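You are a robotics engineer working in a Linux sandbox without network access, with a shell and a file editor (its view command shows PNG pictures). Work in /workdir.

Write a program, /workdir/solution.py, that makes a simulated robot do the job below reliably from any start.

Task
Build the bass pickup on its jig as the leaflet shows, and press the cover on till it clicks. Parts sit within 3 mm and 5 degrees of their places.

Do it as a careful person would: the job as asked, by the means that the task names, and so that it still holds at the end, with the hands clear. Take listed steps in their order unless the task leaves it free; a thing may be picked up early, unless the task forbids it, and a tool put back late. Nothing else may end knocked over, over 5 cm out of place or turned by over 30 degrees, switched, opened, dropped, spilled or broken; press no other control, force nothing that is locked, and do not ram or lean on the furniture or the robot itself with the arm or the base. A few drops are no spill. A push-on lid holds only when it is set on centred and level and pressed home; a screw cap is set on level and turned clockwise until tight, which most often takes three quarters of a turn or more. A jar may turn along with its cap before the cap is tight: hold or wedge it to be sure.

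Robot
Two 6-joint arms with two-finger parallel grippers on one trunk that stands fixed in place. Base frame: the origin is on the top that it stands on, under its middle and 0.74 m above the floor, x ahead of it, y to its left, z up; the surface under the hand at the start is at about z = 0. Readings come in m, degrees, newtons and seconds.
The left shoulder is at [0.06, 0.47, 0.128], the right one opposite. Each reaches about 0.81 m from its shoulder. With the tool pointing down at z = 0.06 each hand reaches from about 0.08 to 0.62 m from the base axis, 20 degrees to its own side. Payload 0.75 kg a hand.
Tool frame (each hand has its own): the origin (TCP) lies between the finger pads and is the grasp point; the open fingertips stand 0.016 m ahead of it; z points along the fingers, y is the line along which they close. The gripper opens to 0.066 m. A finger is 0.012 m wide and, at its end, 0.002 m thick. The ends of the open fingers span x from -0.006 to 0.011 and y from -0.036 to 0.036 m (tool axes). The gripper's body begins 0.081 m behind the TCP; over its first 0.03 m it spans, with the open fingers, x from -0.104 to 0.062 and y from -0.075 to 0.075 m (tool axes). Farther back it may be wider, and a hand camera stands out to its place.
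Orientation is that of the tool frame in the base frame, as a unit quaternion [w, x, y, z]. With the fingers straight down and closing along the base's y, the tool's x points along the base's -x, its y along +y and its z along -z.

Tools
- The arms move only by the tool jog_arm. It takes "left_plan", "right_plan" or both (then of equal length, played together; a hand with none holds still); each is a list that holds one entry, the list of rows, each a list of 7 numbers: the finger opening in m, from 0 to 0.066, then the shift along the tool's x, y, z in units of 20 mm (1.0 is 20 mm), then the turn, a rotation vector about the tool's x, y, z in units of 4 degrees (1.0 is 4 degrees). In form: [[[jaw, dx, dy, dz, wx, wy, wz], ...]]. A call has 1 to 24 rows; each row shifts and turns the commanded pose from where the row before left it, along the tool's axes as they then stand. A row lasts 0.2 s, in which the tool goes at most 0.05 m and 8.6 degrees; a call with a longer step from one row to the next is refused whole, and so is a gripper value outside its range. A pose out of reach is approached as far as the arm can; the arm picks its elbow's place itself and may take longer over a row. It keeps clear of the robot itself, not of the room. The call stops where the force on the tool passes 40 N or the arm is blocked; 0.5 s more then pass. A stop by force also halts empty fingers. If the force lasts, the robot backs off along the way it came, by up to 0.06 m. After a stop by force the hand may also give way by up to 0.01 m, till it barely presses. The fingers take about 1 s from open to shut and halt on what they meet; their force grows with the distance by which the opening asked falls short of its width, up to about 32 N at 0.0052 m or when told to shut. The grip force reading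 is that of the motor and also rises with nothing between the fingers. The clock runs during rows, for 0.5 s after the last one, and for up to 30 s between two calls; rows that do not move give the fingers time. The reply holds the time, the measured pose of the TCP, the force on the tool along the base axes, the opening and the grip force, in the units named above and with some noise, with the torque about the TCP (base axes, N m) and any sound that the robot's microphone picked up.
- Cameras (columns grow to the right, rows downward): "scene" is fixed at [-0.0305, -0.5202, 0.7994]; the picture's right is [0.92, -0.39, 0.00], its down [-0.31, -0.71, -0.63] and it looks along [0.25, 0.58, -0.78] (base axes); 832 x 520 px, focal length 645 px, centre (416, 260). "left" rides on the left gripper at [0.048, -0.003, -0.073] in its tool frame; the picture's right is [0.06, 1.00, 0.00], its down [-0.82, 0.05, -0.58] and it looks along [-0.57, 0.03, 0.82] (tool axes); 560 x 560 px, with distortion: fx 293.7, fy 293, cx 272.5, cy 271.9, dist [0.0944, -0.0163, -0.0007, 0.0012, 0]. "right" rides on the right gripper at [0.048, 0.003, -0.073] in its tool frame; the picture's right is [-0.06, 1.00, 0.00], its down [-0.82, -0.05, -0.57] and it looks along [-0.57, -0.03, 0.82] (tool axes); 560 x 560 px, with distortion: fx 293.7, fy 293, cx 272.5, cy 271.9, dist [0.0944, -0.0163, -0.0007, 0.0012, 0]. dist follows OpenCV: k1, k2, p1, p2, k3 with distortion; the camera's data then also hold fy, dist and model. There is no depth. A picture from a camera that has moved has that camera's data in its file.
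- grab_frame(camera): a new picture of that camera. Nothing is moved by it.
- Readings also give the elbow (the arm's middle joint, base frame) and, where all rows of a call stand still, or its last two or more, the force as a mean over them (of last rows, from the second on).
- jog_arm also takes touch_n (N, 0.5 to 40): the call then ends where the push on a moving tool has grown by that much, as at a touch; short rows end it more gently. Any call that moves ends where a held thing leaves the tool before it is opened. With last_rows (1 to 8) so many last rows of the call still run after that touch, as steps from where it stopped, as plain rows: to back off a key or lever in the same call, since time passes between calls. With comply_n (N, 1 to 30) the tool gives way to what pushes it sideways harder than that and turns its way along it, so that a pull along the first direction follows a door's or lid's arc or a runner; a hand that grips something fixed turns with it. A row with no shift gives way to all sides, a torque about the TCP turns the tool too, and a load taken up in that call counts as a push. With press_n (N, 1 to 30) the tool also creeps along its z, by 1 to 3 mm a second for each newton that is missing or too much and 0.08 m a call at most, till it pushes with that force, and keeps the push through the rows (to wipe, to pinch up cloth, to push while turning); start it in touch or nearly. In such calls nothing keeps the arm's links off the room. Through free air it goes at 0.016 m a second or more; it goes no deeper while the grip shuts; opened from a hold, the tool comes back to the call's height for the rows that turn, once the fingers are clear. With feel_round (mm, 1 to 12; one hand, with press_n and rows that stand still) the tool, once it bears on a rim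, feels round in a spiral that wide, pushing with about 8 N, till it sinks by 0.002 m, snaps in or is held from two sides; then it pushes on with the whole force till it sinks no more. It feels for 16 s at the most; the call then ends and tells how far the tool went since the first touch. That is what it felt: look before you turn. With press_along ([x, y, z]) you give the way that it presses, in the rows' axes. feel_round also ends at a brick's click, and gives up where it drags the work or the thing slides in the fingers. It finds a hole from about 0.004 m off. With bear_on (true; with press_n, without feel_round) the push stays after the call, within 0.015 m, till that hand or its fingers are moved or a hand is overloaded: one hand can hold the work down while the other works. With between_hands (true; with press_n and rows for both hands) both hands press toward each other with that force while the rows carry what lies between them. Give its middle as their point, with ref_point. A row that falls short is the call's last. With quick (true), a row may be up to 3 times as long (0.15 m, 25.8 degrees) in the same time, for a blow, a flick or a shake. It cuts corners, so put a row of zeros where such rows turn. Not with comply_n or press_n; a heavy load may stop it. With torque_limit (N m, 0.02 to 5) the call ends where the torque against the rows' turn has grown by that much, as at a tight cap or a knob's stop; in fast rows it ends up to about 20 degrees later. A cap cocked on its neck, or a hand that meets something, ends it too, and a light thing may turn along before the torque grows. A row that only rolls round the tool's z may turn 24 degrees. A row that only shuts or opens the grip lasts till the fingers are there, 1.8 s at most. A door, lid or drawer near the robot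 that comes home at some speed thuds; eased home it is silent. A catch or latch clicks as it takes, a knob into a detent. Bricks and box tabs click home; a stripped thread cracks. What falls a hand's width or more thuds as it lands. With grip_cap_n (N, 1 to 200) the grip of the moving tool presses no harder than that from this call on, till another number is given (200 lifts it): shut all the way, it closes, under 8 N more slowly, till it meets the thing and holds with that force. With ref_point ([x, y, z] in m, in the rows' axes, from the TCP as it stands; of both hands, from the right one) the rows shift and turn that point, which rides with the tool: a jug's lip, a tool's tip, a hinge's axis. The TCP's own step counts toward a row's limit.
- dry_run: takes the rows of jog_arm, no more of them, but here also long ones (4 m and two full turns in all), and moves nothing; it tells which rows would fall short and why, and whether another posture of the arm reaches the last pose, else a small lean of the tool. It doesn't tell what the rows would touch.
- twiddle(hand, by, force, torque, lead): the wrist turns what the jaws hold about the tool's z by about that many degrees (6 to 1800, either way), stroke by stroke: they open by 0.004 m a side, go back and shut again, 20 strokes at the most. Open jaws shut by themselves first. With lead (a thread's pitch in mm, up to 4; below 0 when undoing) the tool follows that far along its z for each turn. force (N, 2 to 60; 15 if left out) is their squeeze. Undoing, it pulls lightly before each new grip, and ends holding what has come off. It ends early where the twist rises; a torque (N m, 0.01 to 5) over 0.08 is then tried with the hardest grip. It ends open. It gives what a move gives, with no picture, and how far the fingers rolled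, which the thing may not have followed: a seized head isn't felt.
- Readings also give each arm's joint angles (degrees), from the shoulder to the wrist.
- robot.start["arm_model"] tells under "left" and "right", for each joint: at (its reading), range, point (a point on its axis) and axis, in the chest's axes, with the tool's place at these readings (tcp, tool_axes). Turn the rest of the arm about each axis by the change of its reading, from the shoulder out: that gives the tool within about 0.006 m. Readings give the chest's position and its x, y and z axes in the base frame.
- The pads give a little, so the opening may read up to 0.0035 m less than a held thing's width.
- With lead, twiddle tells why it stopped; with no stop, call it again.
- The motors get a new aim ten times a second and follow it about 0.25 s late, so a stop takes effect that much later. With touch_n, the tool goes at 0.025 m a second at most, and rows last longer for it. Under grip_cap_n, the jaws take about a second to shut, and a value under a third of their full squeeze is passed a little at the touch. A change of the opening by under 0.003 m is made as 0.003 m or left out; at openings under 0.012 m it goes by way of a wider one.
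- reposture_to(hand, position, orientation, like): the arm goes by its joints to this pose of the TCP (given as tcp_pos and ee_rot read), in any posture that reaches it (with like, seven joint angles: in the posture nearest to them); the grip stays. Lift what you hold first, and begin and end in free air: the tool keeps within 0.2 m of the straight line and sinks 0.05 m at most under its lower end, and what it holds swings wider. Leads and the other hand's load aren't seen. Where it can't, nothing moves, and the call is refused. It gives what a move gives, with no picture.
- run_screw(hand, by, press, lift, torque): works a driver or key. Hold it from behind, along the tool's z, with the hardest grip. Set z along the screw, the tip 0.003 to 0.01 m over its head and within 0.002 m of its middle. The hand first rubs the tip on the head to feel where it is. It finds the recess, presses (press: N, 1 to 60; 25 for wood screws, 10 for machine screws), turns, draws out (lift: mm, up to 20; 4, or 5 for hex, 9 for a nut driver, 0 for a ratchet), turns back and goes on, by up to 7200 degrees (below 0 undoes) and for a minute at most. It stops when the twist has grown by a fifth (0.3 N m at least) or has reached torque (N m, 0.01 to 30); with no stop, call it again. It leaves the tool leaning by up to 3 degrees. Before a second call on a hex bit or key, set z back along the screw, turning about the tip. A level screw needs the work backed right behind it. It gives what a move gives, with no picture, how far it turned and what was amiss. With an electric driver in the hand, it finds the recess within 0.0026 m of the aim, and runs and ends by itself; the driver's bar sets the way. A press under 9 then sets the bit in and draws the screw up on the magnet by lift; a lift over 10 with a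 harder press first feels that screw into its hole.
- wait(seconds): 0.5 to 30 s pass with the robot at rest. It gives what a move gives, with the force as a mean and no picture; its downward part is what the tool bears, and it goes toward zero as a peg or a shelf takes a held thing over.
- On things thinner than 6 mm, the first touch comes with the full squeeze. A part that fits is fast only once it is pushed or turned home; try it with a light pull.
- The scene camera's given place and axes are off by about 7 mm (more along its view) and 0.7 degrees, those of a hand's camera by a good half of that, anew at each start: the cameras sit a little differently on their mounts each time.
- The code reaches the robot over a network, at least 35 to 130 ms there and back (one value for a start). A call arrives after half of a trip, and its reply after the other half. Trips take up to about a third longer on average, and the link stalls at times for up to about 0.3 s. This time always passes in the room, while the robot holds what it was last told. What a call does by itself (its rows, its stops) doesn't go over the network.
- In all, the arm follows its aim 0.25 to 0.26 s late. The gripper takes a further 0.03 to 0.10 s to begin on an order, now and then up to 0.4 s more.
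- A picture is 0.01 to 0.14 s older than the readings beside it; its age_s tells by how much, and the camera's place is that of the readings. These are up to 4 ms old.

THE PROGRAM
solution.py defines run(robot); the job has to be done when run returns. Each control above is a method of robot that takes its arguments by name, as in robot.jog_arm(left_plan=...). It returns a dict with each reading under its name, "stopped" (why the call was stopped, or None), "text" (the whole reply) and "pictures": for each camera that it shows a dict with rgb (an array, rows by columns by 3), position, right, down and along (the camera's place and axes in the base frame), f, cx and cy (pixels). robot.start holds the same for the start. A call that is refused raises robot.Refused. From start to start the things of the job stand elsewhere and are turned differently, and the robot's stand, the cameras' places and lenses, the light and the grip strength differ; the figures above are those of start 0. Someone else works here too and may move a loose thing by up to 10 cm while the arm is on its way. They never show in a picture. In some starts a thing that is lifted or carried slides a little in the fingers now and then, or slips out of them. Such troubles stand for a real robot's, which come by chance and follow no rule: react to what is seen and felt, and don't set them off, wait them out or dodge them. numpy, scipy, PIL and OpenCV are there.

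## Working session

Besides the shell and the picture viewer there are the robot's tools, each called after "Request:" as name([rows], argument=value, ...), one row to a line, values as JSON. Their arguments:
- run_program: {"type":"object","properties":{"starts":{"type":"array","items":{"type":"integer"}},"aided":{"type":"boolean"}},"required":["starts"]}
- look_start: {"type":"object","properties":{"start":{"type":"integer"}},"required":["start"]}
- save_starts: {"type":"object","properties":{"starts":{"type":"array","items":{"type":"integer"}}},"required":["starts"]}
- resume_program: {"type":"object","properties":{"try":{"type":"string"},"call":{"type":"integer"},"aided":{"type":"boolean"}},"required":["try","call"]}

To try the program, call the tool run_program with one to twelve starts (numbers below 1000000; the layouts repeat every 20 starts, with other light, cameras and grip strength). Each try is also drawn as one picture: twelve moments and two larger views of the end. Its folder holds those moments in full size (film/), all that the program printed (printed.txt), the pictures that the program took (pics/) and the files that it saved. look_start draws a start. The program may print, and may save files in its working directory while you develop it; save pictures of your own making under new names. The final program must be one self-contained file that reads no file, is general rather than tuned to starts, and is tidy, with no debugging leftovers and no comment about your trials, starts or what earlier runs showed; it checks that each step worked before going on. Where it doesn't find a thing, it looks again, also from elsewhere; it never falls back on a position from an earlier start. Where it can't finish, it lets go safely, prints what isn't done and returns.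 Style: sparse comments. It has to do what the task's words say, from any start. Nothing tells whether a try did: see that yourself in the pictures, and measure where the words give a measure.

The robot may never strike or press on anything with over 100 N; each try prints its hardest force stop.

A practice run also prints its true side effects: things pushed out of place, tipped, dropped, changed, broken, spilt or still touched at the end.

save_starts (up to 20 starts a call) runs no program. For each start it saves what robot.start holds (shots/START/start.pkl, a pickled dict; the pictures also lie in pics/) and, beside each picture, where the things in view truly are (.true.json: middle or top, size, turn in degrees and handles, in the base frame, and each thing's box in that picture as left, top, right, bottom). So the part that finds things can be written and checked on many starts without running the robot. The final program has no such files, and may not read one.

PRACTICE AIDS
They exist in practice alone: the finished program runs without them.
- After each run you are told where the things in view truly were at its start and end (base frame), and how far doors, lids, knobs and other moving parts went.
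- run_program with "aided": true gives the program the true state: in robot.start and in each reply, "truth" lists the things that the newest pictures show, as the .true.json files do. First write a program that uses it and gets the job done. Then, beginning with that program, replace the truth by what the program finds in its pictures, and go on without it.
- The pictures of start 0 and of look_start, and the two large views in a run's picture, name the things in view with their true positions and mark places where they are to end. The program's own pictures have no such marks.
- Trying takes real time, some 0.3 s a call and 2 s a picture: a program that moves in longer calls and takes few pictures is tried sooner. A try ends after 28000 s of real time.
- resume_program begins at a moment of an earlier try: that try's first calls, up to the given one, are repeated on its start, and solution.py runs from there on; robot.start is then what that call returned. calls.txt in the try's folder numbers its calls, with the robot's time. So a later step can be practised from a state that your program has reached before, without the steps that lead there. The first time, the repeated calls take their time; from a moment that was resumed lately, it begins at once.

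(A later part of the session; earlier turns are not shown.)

View /workdir/dev/m0.png

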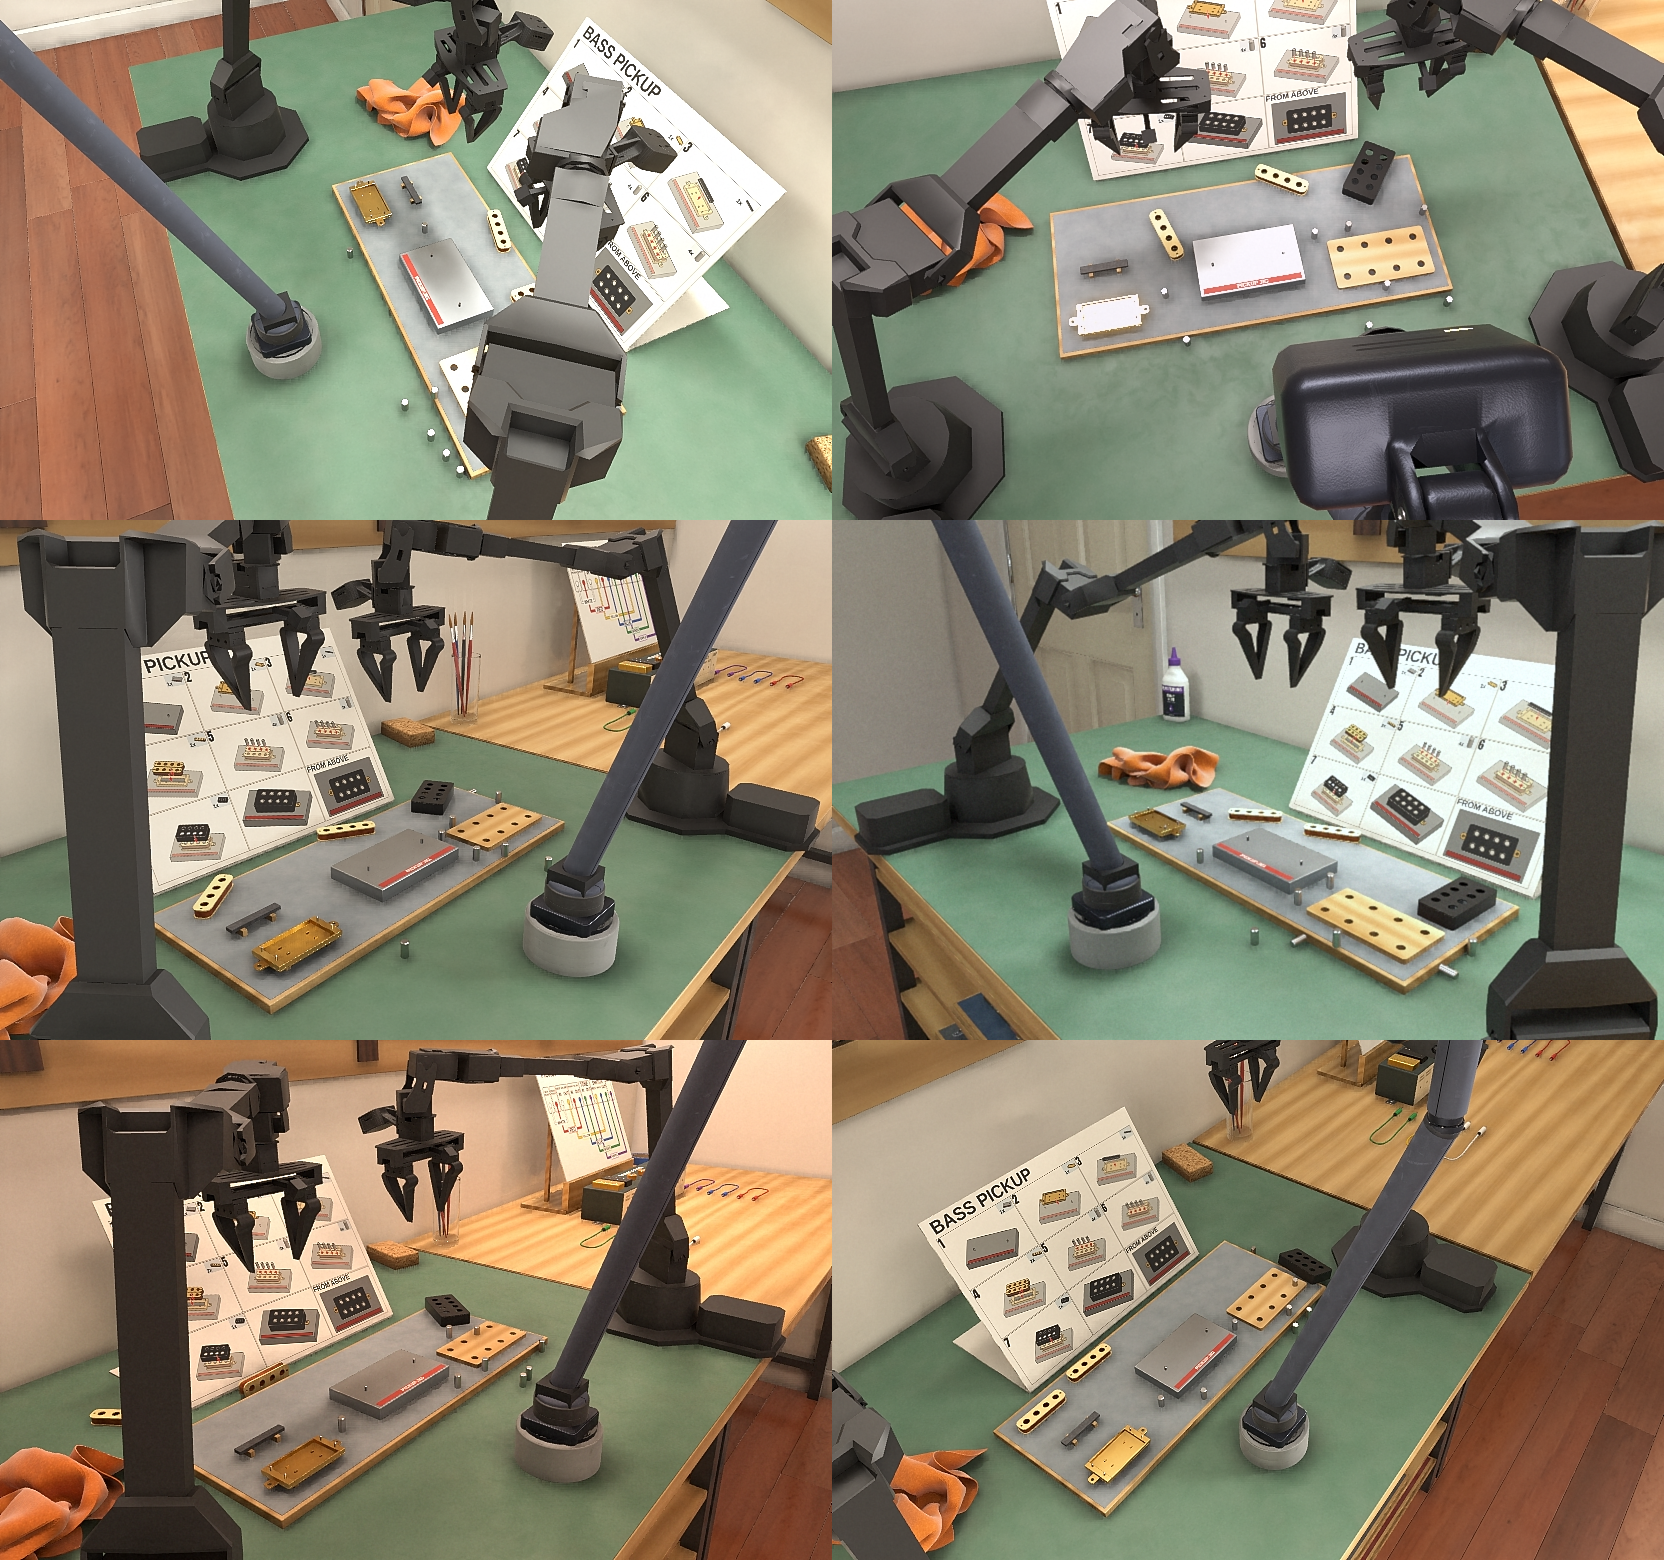

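```bash
cd /workdir && python3 -c "
import json
for s in range(5,20):
    t=json.load(open(f'shots/{s}/pics/000_scene.true.json'))['things']
    print('---',s)
    pp=[]
    for x in t:
        if 'size' not in x: print('  ??',x); continue
        if x['name']=='pole piece': pp.append(str(x['centre'])+(' T%d y%d'%(x['tilt'],x['yaw']) if x['tilt'] else '')); continue
        print('  ',x['name'],x['centre'],x['yaw'],x['tilt'] or '')
    print('   poles',len(pp),'; '.join(pp))
"; python3 -c "
from PIL import Image
for k in range(3):
  W=Image.new('RGB',(832*2,520*3))
  for i in range(6):
    W.paste(Image.open(f'shots/{k*6+i}/pics/000_scene.png'),((i%2)*832,(i//2)*520))
  W.save(f'dev/m{k}.png')
"
```

```text
--- 5
   pickup baseplate [0.156, 0.16, 0.027] -90.0 
   bar magnet [0.231, 0.16, 0.023] -90.0 
   pickup coil [0.304, 0.17, 0.019] -90.0 
   pickup coil [0.317, 0.059, 0.019] -91.0 
   pickup cover [0.169, -0.344, 0.018] -13.0 15
  ?? {'name': 'flannel', 'centre': [0.315, 0.383, 0.02], 'corners': [[0.238, 0.464, 0.018], [0.32, 0.259, 0.014], [0.429, 0.344, 0.026], [0.385, 0.48, 0.001]], 'top_z': 0.056, 'own_corners': [[0.31, 0.486, 0.001], [0.249, 0.376, 0.002], [0.32, 0.259, 0.014], [0.385, 0.48, 0.001]], 'lies_open': 0.3, 'box': [0, 408, 156, 513]}
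   glue bottle [0.586, 0.685, 0.088] -70.0 
   bass pickup leaflet [0.456, -0.06, 0.133] -90.0 
   poles 8 [0.178, -0.142, 0.023]; [0.124, -0.224, 0.023]; [0.1, -0.25, 0.01]; [0.154, -0.288, 0.023]; [0.127, 0.004, 0.023]; [0.098, -0.205, 0.01]; [0.17, 0.053, 0.023]; [0.276, -0.331, 0.01]
--- 6
   pickup baseplate [0.206, 0.11, 0.027] -90.0 
   bar magnet [0.281, 0.11, 0.023] -90.0 
   pickup coil [0.354, 0.12, 0.019] -90.0 
   pickup coil [0.378, 0.011, 0.019] -108.0 
   pickup cover [0.351, -0.272, 0.023] 38.0 
   pickup jig [0.251, -0.095, 0.026] -90.0 
   pickup work board [0.276, -0.095, 0.011] -90.0 
   bass pickup leaflet [0.531, -0.126, 0.133] -85.0 
  ?? {'name': 'flannel', 'centre': [0.365, 0.333, 0.02], 'corners': [[0.288, 0.414, 0.018], [0.37, 0.209, 0.014], [0.479, 0.294, 0.026], [0.435, 0.43, 0.001]], 'top_z': 0.056, 'own_corners': [[0.36, 0.436, 0.001], [0.299, 0.326, 0.002], [0.37, 0.209, 0.014], [0.435, 0.43, 0.001]], 'lies_open': 0.3, 'box': [326, 52, 453, 135]}
   poles 7 [0.241, -0.199, 0.023]; [0.117, -0.272, 0.01]; [0.196, -0.207, 0.023]; [0.143, -0.249, 0.01]; [0.174, -0.249, 0.023]; [0.152, -0.29, 0.01]; [0.402, -0.346, 0.005] T90 y-88
--- 7
   pickup baseplate [0.206, 0.21, 0.027] -90.0 
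   bar magnet [0.281, 0.21, 0.023] -90.0 
   pickup coil [0.387, 0.261, 0.019] 40.0 
   pickup coil [0.367, -0.148, 0.019] 117.0 
   pickup cover [0.314, -0.295, 0.019] 127.0 11
   pickup jig [0.251, 0.005, 0.026] -90.0 
   bass pickup leaflet [0.525, -0.006, 0.133] -91.0 
   pickup work board [0.276, 0.005, 0.011] -90.0 
   poles 8 [0.175, -0.111, 0.023]; [0.165, -0.136, 0.023]; [0.259, 0.106, 0.023]; [0.401, -0.212, 0.005] T90 y-89; [0.28, -0.173, 0.023]; [0.107, -0.163, 0.01]; [0.139, -0.191, 0.01]; [0.164, -0.266, 0.023]
--- 8
   pickup baseplate [0.156, 0.21, 0.027] -90.0 
   bar magnet [0.231, 0.21, 0.023] -90.0 
   pickup coil [0.299, 0.022, 0.019] 43.0 
   pickup coil [0.315, -0.106, 0.019] -5.0 
   pickup cover [0.279, -0.226, 0.023] -26.0 
   bass pickup leaflet [0.481, 0.004, 0.133] -88.0 
   pickup jig [0.201, 0.005, 0.026] -90.0 
   pickup work board [0.226, 0.005, 0.011] -90.0 
   poles 8 [0.071, -0.108, 0.01]; [0.099, -0.167, 0.01]; [0.16, -0.089, 0.023]; [0.12, -0.244, 0.023]; [0.096, -0.192, 0.01]; [0.127, -0.14, 0.023]; [0.134, -0.036, 0.023]; [0.096, -0.262, 0.01]
--- 9
   pickup baseplate [0.106, 0.16, 0.027] -90.0 
   bar magnet [0.181, 0.16, 0.023] -90.0 
   pickup coil [0.211, 0.071, 0.019] 170.0 
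   pickup coil [0.282, -0.048, 0.019] 108.0 
   pickup cover [0.232, -0.339, 0.02] 54.0 12
  ?? {'name': 'flannel', 'centre': [0.265, 0.383, 0.02], 'corners': [[0.188, 0.464, 0.018], [0.27, 0.259, 0.014], [0.379, 0.344, 0.026], [0.335, 0.48, 0.001]], 'top_z': 0.056, 'own_corners': [[0.26, 0.486, 0.001], [0.199, 0.376, 0.002], [0.27, 0.259, 0.014], [0.335, 0.48, 0.001]], 'lies_open': 0.3, 'box': [326, 143, 437, 203]}
   glue bottle [0.536, 0.685, 0.088] -70.0 
   bass pickup leaflet [0.427, -0.056, 0.133] -90.0 
   poles 8 [0.005, -0.195, 0.01]; [0.119, -0.151, 0.023]; [0.051, -0.175, 0.005] T90 y-90; [0.183, -0.255, 0.023]; [0.015, -0.237, 0.01]; [0.083, -0.176, 0.023]; [0.045, -0.244, 0.01]; [0.142, -0.324, 0.023]
--- 10
   pickup baseplate [0.206, 0.21, 0.027] -90.0 
   bar magnet [0.281, 0.21, 0.023] -90.0 
   pickup coil [0.404, 0.159, 0.006] -90.0 
   pickup coil [0.336, -0.134, 0.019] -168.0 
   pickup cover [0.27, -0.289, 0.018] -6.0 18
  ?? {'name': 'flannel', 'centre': [0.365, 0.433, 0.02], 'corners': [[0.288, 0.514, 0.018], [0.37, 0.309, 0.014], [0.479, 0.394, 0.026], [0.435, 0.53, 0.001]], 'top_z': 0.056, 'own_corners': [[0.36, 0.536, 0.001], [0.299, 0.426, 0.002], [0.37, 0.309, 0.014], [0.435, 0.53, 0.001]], 'lies_open': 0.3, 'box': [0, 405, 145, 520]}
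   art brush [0.629, -0.61, 0.125] 5.0 95
   sanding block [0.626, -0.445, 0.015] -15.0 
   poles 8 [0.27, -0.202, 0.023]; [0.269, -0.113, 0.023]; [0.139, -0.164, 0.01]; [0.151, -0.217, 0.005] T90 y86; [0.149, -0.128, 0.01]; [0.179, -0.131, 0.023]; [0.129, -0.201, 0.01]; [0.147, -0.262, 0.01]
--- 11
   pickup baseplate [0.156, 0.11, 0.027] -90.0 
   bar magnet [0.231, 0.11, 0.023] -90.0 
   pickup coil [0.295, -0.047, 0.019] 132.0 
   pickup coil [0.295, 0.034, 0.019] 14.0 
   pickup cover [0.281, -0.275, 0.023] -90.0 
   bass pickup leaflet [0.475, -0.149, 0.133] -92.0 
   pickup jig [0.201, -0.095, 0.026] -90.0 
   pickup work board [0.226, -0.095, 0.011] -90.0 
   poles 8 [0.092, -0.293, 0.01]; [0.225, -0.232, 0.023]; [0.221, 0.031, 0.023]; [0.223, -0.357, 0.023]; [0.182, -0.202, 0.023]; [0.056, -0.273, 0.01]; [0.13, -0.291, 0.023]; [0.335, -0.31, 0.023]
--- 12
   pickup baseplate [0.156, 0.11, 0.027] -90.0 
   bar magnet [0.231, 0.11, 0.023] -90.0 
   pickup coil [0.281, -0.146, 0.019] -75.0 
   pickup coil [0.314, -0.003, 0.019] -90.0 
   pickup cover [0.283, -0.362, 0.023] -178.0 
  ?? {'name': 'flannel', 'centre': [0.315, 0.333, 0.02], 'corners': [[0.238, 0.414, 0.018], [0.32, 0.209, 0.014], [0.429, 0.294, 0.026], [0.385, 0.43, 0.001]], 'top_z': 0.056, 'own_corners': [[0.31, 0.436, 0.001], [0.249, 0.326, 0.002], [0.32, 0.209, 0.014], [0.385, 0.43, 0.001]], 'lies_open': 0.3, 'box': [186, 246, 328, 387]}
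   glue bottle [0.586, 0.635, 0.088] -70.0 
   pickup jig [0.201, -0.095, 0.026] -90.0 
   poles 8 [0.087, -0.209, 0.01]; [0.219, -0.269, 0.023]; [0.129, -0.242, 0.023]; [0.263, -0.3, 0.023]; [0.188, 0.015, 0.023]; [0.133, -0.303, 0.023]; [0.219, -0.241, 0.023]; [0.362, -0.317, 0.01]
--- 13
   pickup baseplate [0.106, 0.21, 0.027] -90.0 
   bar magnet [0.181, 0.21, 0.023] -90.0 
   pickup coil [0.285, 0.25, 0.019] 171.0 
   pickup coil [0.281, -0.001, 0.019] 138.0 
   pickup cover [0.046, -0.291, 0.017] -176.0 11
   bass pickup leaflet [0.436, 0.005, 0.133] -90.0 
   pickup jig [0.151, 0.005, 0.026] -90.0 
   pickup work board [0.176, 0.005, 0.011] -90.0 
   sanding block [0.526, -0.445, 0.015] -15.0 
   poles 7 [0.081, -0.058, 0.023]; [0.073, -0.177, 0.023]; [0.162, -0.297, 0.01]; [0.074, -0.113, 0.023]; [0.141, -0.103, 0.023]; [0.178, -0.093, 0.023]; [0.153, -0.26, 0.023]
--- 14
   pickup baseplate [0.156, 0.16, 0.027] -90.0 
   bar magnet [0.231, 0.16, 0.023] -90.0 
   pickup coil [0.329, 0.182, 0.019] -159.0 
   pickup coil [0.32, -0.18, 0.019] 175.0 
   pickup cover [0.268, -0.303, 0.023] -72.0 
  ?? {'name': 'flannel', 'centre': [0.315, 0.383, 0.02], 'corners': [[0.238, 0.464, 0.018], [0.32, 0.259, 0.014], [0.429, 0.344, 0.026], [0.385, 0.48, 0.001]], 'top_z': 0.056, 'own_corners': [[0.31, 0.486, 0.001], [0.249, 0.376, 0.002], [0.32, 0.259, 0.014], [0.385, 0.48, 0.001]], 'lies_open': 0.3, 'box': [118, 414, 221, 519]}
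   sanding block [0.576, -0.495, 0.015] -15.0 
   glue bottle [0.586, 0.685, 0.088] -70.0 
   poles 8 [0.099, -0.23, 0.01]; [0.074, -0.176, 0.01]; [0.159, -0.145, 0.023]; [0.11, -0.336, 0.01]; [0.103, -0.161, 0.01]; [0.185, 0.068, 0.023]; [0.12, -0.191, 0.023]; [0.147, -0.324, 0.023]
--- 15
   pickup baseplate [0.156, 0.16, 0.027] -90.0 
   bar magnet [0.231, 0.16, 0.023] -90.0 
   pickup coil [0.322, 0.208, 0.019] -23.0 
   pickup coil [0.319, -0.038, 0.019] -118.0 
   pickup cover [0.281, -0.225, 0.023] -90.0 
   bass pickup leaflet [0.481, -0.06, 0.133] -89.0 
   pickup jig [0.201, -0.045, 0.026] -90.0 
   pickup work board [0.226, -0.045, 0.011] -90.0 
   poles 8 [0.121, -0.229, 0.023]; [0.22, -0.229, 0.023]; [0.074, -0.167, 0.01]; [0.145, -0.338, 0.005] T90 y0; [0.219, -0.2, 0.023]; [0.14, 0.083, 0.023]; [0.119, -0.165, 0.023]; [0.289, -0.31, 0.023]
--- 16
   pickup baseplate [0.206, 0.21, 0.027] -90.0 
   bar magnet [0.281, 0.21, 0.023] -90.0 
   pickup coil [0.374, -0.117, 0.019] 17.0 
   pickup coil [0.374, 0.105, 0.019] -78.0 
   pickup cover [0.316, -0.297, 0.019] 125.0 10
   pickup jig [0.251, 0.005, 0.026] -90.0 
   bass pickup leaflet [0.536, -0.008, 0.133] -88.0 
   pickup work board [0.276, 0.005, 0.011] -90.0 
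   poles 8 [0.163, 0.113, 0.023]; [0.151, -0.113, 0.005] T90 y82; [0.148, -0.202, 0.01]; [0.302, -0.222, 0.023]; [0.25, -0.102, 0.023]; [0.278, -0.189, 0.023]; [0.115, -0.149, 0.01]; [0.206, -0.269, 0.023]
--- 17
   pickup baseplate [0.156, 0.16, 0.027] -90.0 
   bar magnet [0.231, 0.16, 0.023] -90.0 
   pickup coil [0.308, -0.088, 0.019] 16.0 
   pickup coil [0.336, -0.013, 0.019] -146.0 
   pickup cover [0.291, -0.233, 0.023] 16.0 
   bass pickup leaflet [0.486, -0.045, 0.133] -90.0 
   pickup jig [0.201, -0.045, 0.026] -90.0 
   pickup work board [0.226, -0.045, 0.011] -90.0 
   poles 8 [0.075, -0.221, 0.01]; [0.13, -0.228, 0.023]; [0.064, -0.249, 0.01]; [0.108, -0.341, 0.01]; [0.093, -0.173, 0.01]; [0.127, -0.109, 0.023]; [0.135, -0.151, 0.023]; [0.127, -0.284, 0.023]
--- 18
   pickup baseplate [0.206, 0.21, 0.027] -90.0 
   bar magnet [0.281, 0.21, 0.023] -90.0 
   pickup coil [0.389, 0.208, 0.019] -45.0 
   pickup coil [0.36, -0.068, 0.019] 37.0 
   pickup cover [0.331, -0.175, 0.023] -90.0 
   pickup jig [0.251, 0.005, 0.026] -90.0 
   bass pickup leaflet [0.536, 0.005, 0.133] -90.0 
   pickup work board [0.276, 0.005, 0.011] -90.0 
   poles 8 [0.134, -0.158, 0.01]; [0.167, -0.129, 0.023]; [0.128, -0.189, 0.01]; [0.151, -0.231, 0.005] T90 y90; [0.274, -0.153, 0.023]; [0.225, -0.095, 0.023]; [0.124, -0.135, 0.01]; [0.325, -0.262, 0.023]
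--- 19
   pickup baseplate [0.206, 0.21, 0.027] -90.0 
   bar magnet [0.281, 0.21, 0.023] -90.0 
   pickup coil [0.375, 0.239, 0.019] -73.0 
   pickup coil [0.37, -0.039, 0.019] 18.0 
   pickup cover [0.38, -0.195, 0.023] -3.0 
   pickup jig [0.251, 0.005, 0.026] -90.0 
   pickup work board [0.276, 0.005, 0.011] -90.0 
   bass pickup leaflet [0.536, 0.005, 0.133] -90.0 
   poles 8 [0.218, -0.089, 0.023]; [0.182, 0.046, 0.023]; [0.254, -0.098, 0.023]; [0.29, -0.252, 0.023]; [0.12, -0.186, 0.01]; [0.171, 0.124, 0.023]; [0.106, -0.159, 0.01]; [0.175, -0.235, 0.023]
```

View /workdir/dev/m1.png

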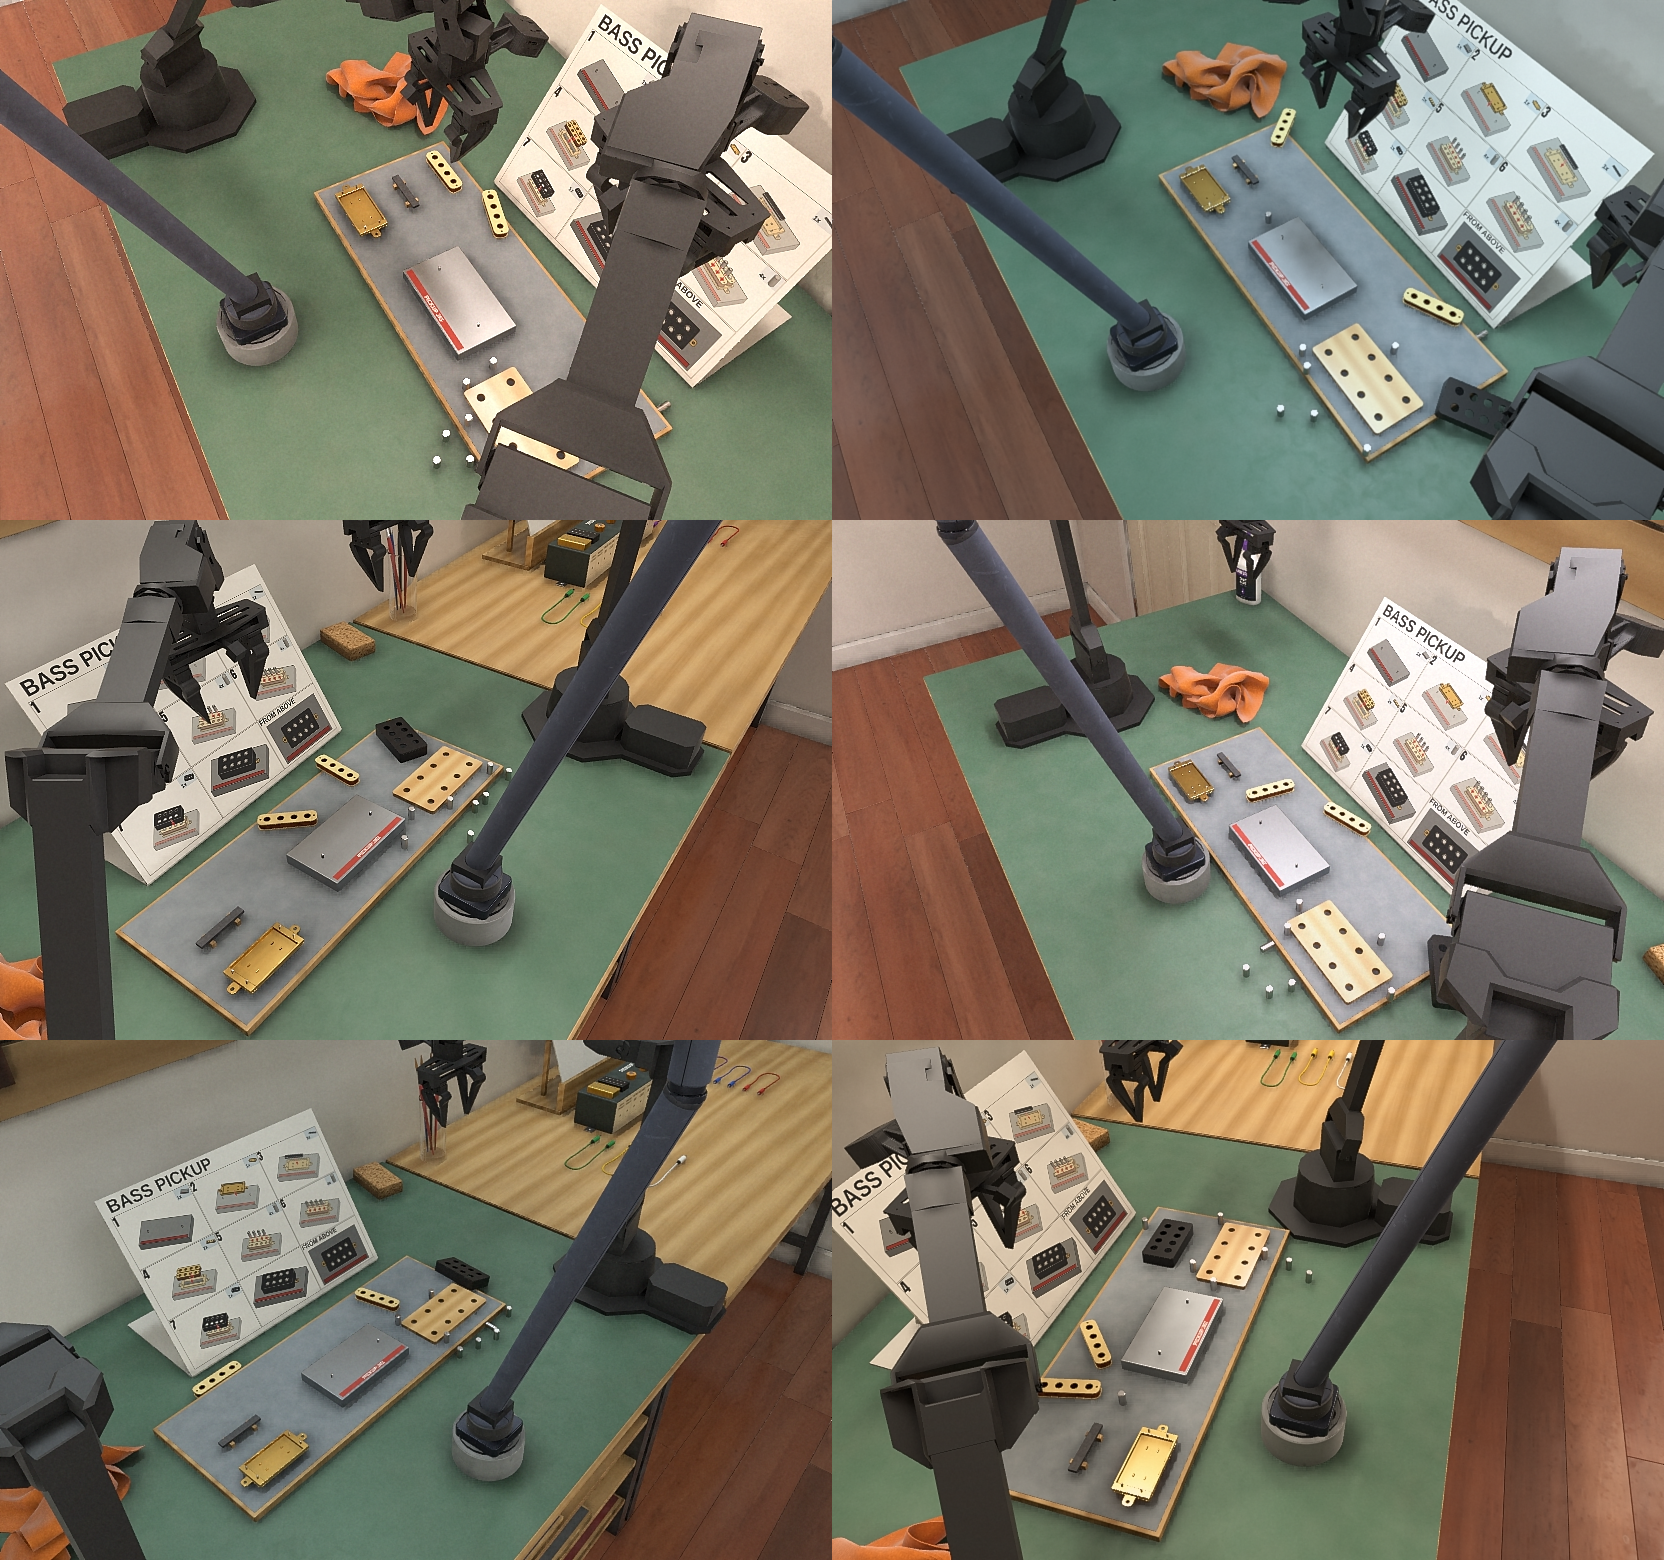

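View /workdir/dev/m2.png

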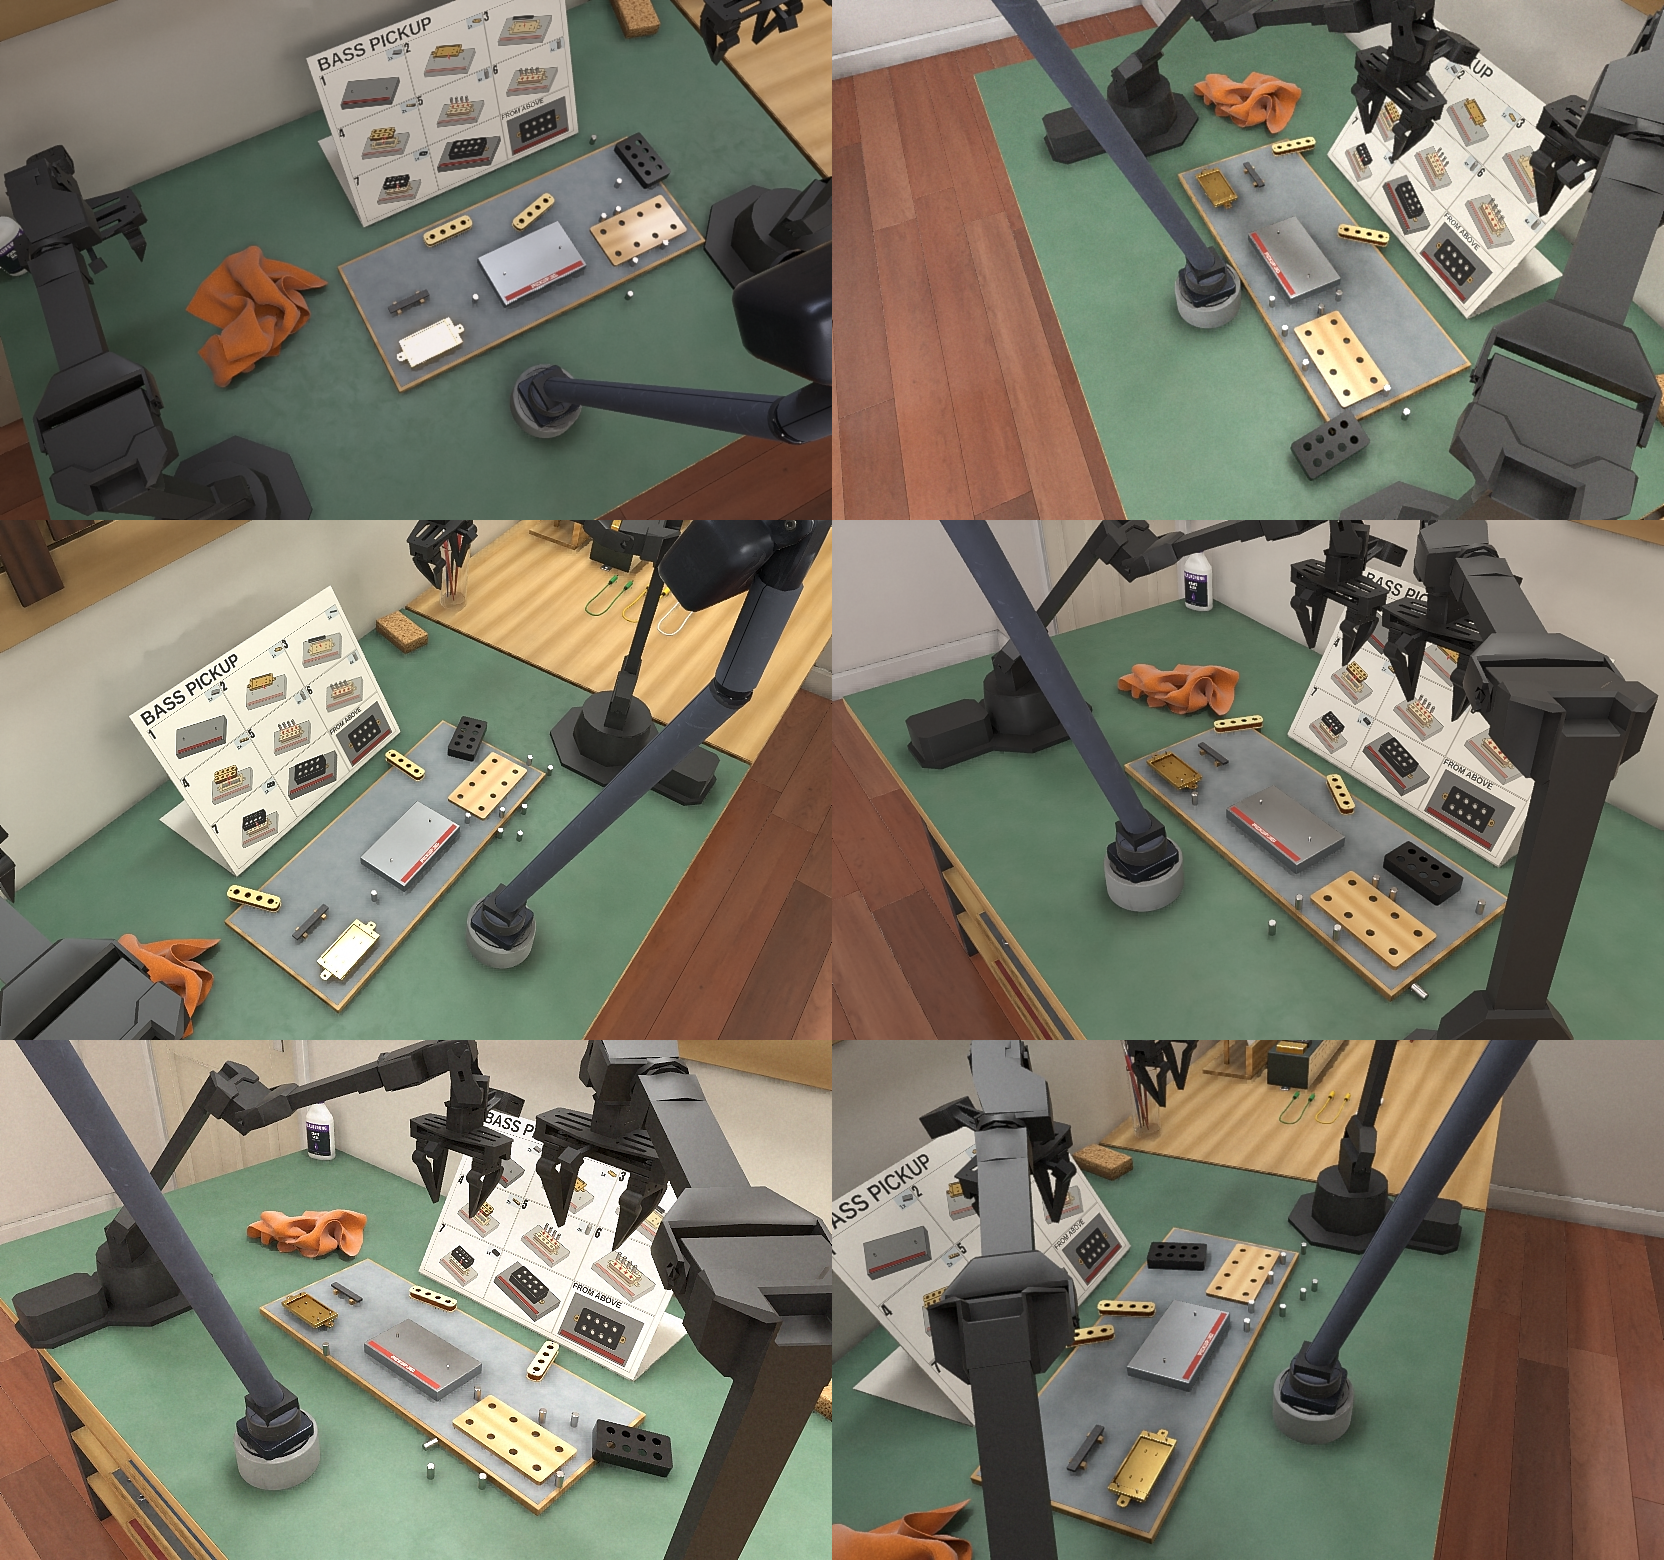

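```bash
cd /workdir && cat > dev/base0.py <<'EOF'
import time, pickle
import numpy as np
from scipy.spatial.transform import Rotation as Rot

def qmat(q):
    return Rot.from_quat([q[1], q[2], q[3], q[0]]).as_matrix()
DOWN = np.diag([-1.0, 1.0, -1.0])
def rz(d): return Rot.from_euler('z', d, degrees=True).as_matrix()
def ry(d): return Rot.from_euler('y', d, degrees=True).as_matrix()
def rx(d): return Rot.from_euler('x', d, degrees=True).as_matrix()

class Arm:
    def __init__(s, robot, side):
        s.robot, s.side = robot, side
        s.take(robot.start); s.jaw = 0.066
    def take(s, r):
        s.r = r
        s.p = np.array(r[s.side + '_tcp_pos'], float); s.R = qmat(r[s.side + '_ee_rot'])
        return r
    def jog(s, rows, **k):
        t = time.time()
        r = s.take(s.robot.jog_arm(**{s.side + '_plan': [[list(map(float, x)) for x in rows]]}, **k))
        s.dt = time.time() - t
        return r
    def go(s, p, R, jaw=None, step=0.03, turn=8, hold=0, **k):
        if jaw is not None: s.jaw = jaw
        p = np.array(p, float)
        w = Rot.from_matrix(s.R.T @ R).as_rotvec()
        n = int(max(1, np.ceil(np.linalg.norm(p - s.p) / step), np.ceil(np.degrees(np.linalg.norm(w)) / turn)))
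        rows = []; Rc = s.R.copy(); d = (p - s.p) / n
        for i in range(n):
            rows.append([s.jaw, *(Rc.T @ d / 0.02), *(np.degrees(w) / n / 4)])
            Rc = Rc @ Rot.from_rotvec(w / n).as_matrix()
        rows += [[s.jaw, 0, 0, 0, 0, 0, 0]] * hold
        for i in range(0, len(rows), 24): r = s.jog(rows[i:i + 24], **k)
        print(s.side, 'go', np.round(p, 4), 'err mm', np.round((s.p - p) * 1000, 1), 'deg', np.round(np.degrees(Rot.from_matrix(s.R @ R.T).as_rotvec()), 2), r['stopped'], 't', r['time'], 'dt %.1f' % s.dt, 'F', r[s.side+'_force'])
        return r
EOF
cat dev/base0.py > solution.py; cat >> solution.py <<'EOF'

def run(robot):
    L, R = Arm(robot, 'left'), Arm(robot, 'right')
    print([k for k in dir(robot) if not k.startswith('_')])
    r = R.jog([[0.066,0,0,0,0,0,0]])
    print(r['text']); print(r.keys(), type(r['pictures']), r['pictures'].keys(), R.dt)
    for i in range(3):
        R.jog([[0.066,0,0,0,0,0,0]]); print(R.p, R.dt)
    t=time.time(); g = robot.grab_frame(camera='right'); print(time.time()-t, g.keys(), g['text'], g['pictures'].keys())
    L.go([0.25,0.3,0.2], DOWN)
    R.go([0.30,-0.10,0.2], ry(-30)@DOWN)
    robot.grab_frame(camera='right')
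    R.go([0.38,-0.10,0.2], ry(-30)@DOWN)
    robot.grab_frame(camera='right')
    R.go([0.38,0.02,0.2], ry(-30)@DOWN)
    robot.grab_frame(camera='right')
    R.go([0.38,0.12,0.2], ry(-30)@DOWN)
    robot.grab_frame(camera='right')
    R.go([0.34,0.12,0.12], ry(-30)@DOWN)
    robot.grab_frame(camera='right')
    R.go([0.34,0.02,0.12], ry(-30)@DOWN)
    robot.grab_frame(camera='right')
    R.go([0.34,-0.1,0.12], ry(-30)@DOWN)
    robot.grab_frame(camera='right')
    R.go([0.25,0.0,0.08], DOWN)
    robot.grab_frame(camera='right')
    R.go([0.25,-0.2,0.15], DOWN)
    L.go([0.206,0.21,0.12], DOWN)
    robot.grab_frame(camera='left')
    L.go([0.206,0.21,0.07], DOWN)
    robot.grab_frame(camera='left')
    L.go([0.28,0.21,0.06], DOWN)
    robot.grab_frame(camera='left')
    L.go([0.36,0.07,0.07], DOWN)
    robot.grab_frame(camera='left')
    R.go([0.345,-0.233,0.07], DOWN)
    robot.grab_frame(camera='right')
    R.go([0.14,-0.2,0.07], DOWN)
    robot.grab_frame(camera='right')
EOF
```

```text
(no output)
```

Request:
run_program(starts=[0], aided=true)

```text
start 0: the program ran to its end; ended at 27 s after 35 calls; force stops 0; side effects: none; picture: runs/002_start0/film.png
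truly, at the start (base frame, m): pickup baseplate middle [0.206, 0.21, 0.027], turned -90.0 degrees; bar magnet middle [0.281, 0.21, 0.023], turned -90.0 degrees; pickup coil middle [0.376, -0.058, 0.019], turned 179.0 degrees; pickup coil middle [0.378, 0.072, 0.019], turned 77.0 degrees; pole piece middle [0.122, -0.152, 0.01], turned -111.0 degrees; pole piece middle [0.163, -0.157, 0.023], turned 128.0 degrees; pole piece middle [0.268, 0.121, 0.023], turned -24.0 degrees; pole piece middle [0.151, -0.263, 0.01], turned 145.0 degrees; pole piece middle [0.141, 0.128, 0.01], turned -85.0 degrees; pole piece middle [0.137, -0.205, 0.01], turned -171.0 degrees; pole piece middle [0.277, -0.137, 0.023], turned 17.0 degrees; pole piece middle [0.144, -0.237, 0.01], turned 33.0 degrees; pickup cover middle [0.345, -0.233, 0.023], turned -2.0 degrees; pickup jig middle [0.251, 0.005, 0.026], turned -90.0 degrees; pickup work board middle [0.276, 0.005, 0.011], turned -90.0 degrees; bass pickup leaflet middle [0.537, 0.02, 0.133], turned -89.0 degrees
truly, at the end (base frame, m): pickup baseplate middle [0.206, 0.21, 0.027], turned -90.0 degrees; bar magnet middle [0.281, 0.21, 0.023], turned -90.0 degrees; pickup coil middle [0.376, -0.058, 0.019], turned 179.0 degrees; pickup coil middle [0.378, 0.072, 0.019], turned 77.0 degrees; pole piece middle [0.122, -0.152, 0.01], turned -111.0 degrees; pole piece middle [0.163, -0.157, 0.023], turned 128.0 degrees; pole piece middle [0.268, 0.121, 0.023], turned -24.0 degrees; pole piece middle [0.151, -0.263, 0.01], turned 145.0 degrees; pole piece middle [0.141, 0.128, 0.01], turned -85.0 degrees; pole piece middle [0.137, -0.205, 0.01], turned -171.0 degrees; pole piece middle [0.277, -0.137, 0.023], turned 17.0 degrees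; pole piece middle [0.144, -0.237, 0.01], turned 33.0 degrees; pickup cover middle [0.345, -0.233, 0.023], turned -2.0 degrees; pickup work board middle [0.276, 0.005, 0.011], turned -90.0 degrees; pickup jig middle [0.251, 0.005, 0.026], turned -90.0 degrees; bass pickup leaflet middle [0.537, 0.02, 0.133], turned -89.0 degrees
ft_force', 'left_mean force', 'left_wrist_torque', 'left_grip_width', 'left_grip_force', 'left_joint angles', 'left_elbow', 'right_tcp_pos', 'right_ee_rot', 'right_force', 'right_mean force', 'right_wrist_torque', 'right_grip_width', 'right_grip_force', 'right_joint angles', 'right_elbow', "right joints allow a turn about the tool's z of", 'chest position', 'chest axes', 'truth', 'pictures']) <class 'dict'> dict_keys([]) 0.4101414680480957
[ 0.33   -0.1212  0.2246] 0.3390171527862549
[ 0.33   -0.1212  0.2245] 0.34648799896240234
[ 0.3299 -0.1213  0.2245] 0.37008094787597656
0.8544933795928955 dict_keys(['stopped', 'text', 'taken', 'truth', 'pictures']) taken dict_keys(['right'])
left go [0.25 0.3  0.2 ] err mm [ 0.  -1.  -0.8] deg [-0.23 -0.23 -0.23] None t 5.1 dt 0.9 F [1.8, -2.5, 0.6]
right go [ 0.3 -0.1  0.2] err mm [-0.5  0.3 -2.8] deg [-0.72  0.45  0.04] None t 6.7 dt 0.9 F [2.5, 4.8, 1.5]
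right go [ 0.38 -0.1   0.2 ] err mm [-2.6 -5.5  2.8] deg [ 0.31 -0.13 -0.27] None t 7.9 dt 0.6 F [-3.6, -5.9, -2.2]
right go [0.38 0.02 0.2 ] err mm [1.6 2.3 2. ] deg [-0.3  -0.13 -0.2 ] None t 9.5 dt 0.8 F [-3.9, -9.0, -3.0]
right go [0.38 0.12 0.2 ] err mm [  3.1 -84.5   2.5] deg [-0.08 -0.27 -0.14] None t 10.4 dt 0.5 F [-1.2, -2.8, -0.8]
right go [0.34 0.12 0.12] err mm [ 40.  -80.2  75.8] deg [-0.11  0.09 -0.03] None t 11.2 dt 0.4 F [-0.7, -2.8, 0.3]
right go [0.34 0.02 0.12] err mm [-1.7  5.1 -8.2] deg [-1.    0.45  0.21] None t 12.6 dt 0.6 F [3.6, 9.6, 0.0]
right go [ 0.34 -0.1   0.12] err mm [ 0.4 -3.5 -0.5] deg [ 0.92 -0.38  0.13] None t 14.3 dt 0.8 F [2.3, 5.7, -0.3]
right go [0.25 0.   0.08] err mm [ 2.1 -4.1  4.5] deg [ 0.34 -1.03 -0.34] None t 15.9 dt 0.9 F [-2.8, -6.4, -1.1]
right go [ 0.25 -0.2   0.15] err mm [-0.8  6.4  0.7] deg [0.23 0.46 0.23] None t 18.0 dt 1.0 F [2.0, 3.2, 1.3]
left go [0.206 0.21  0.12 ] err mm [ 1.2 -0.1  3.9] deg [-0.34 -0.23  0.23] None t 19.5 dt 0.8 F [0.6, -0.8, 1.7]
left go [0.206 0.21  0.07 ] err mm [-0.5 -1.2  2.1] deg [ 0.   -0.11  0.23] None t 20.5 dt 0.5 F [0.8, 0.5, 1.5]
left go [0.28 0.21 0.06] err mm [-1.6  3.4 -4.3] deg [ 0.57  0.34 -0.11] None t 21.8 dt 0.6 F [-2.5, 3.3, -0.6]
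left go [0.36 0.07 0.07] err mm [ 0.3  0.8 -3. ] deg [ 0.23  0.23 -0.11] None t 23.6 dt 0.8 F [-4.5, 5.0, -1.1]
right go [ 0.345 -0.233  0.07 ] err mm [-2.3 -2.  -1.2] deg [0.23 0.46 0.  ] None t 25.2 dt 0.7 F [-2.8, -2.2, -0.1]
right go [ 0.14 -0.2   0.07] err mm [ 3.7  1.4 -0.9] deg [-0.34 -0.23  0.34] None t 27.2 dt 0.9 F [1.3, 4.1, 0.3]
```

```bash
cd /workdir; ls; ls -R tries 2>/dev/null | head -80
```

```text
dev
pics
runs
shots
solution.py
start0
```

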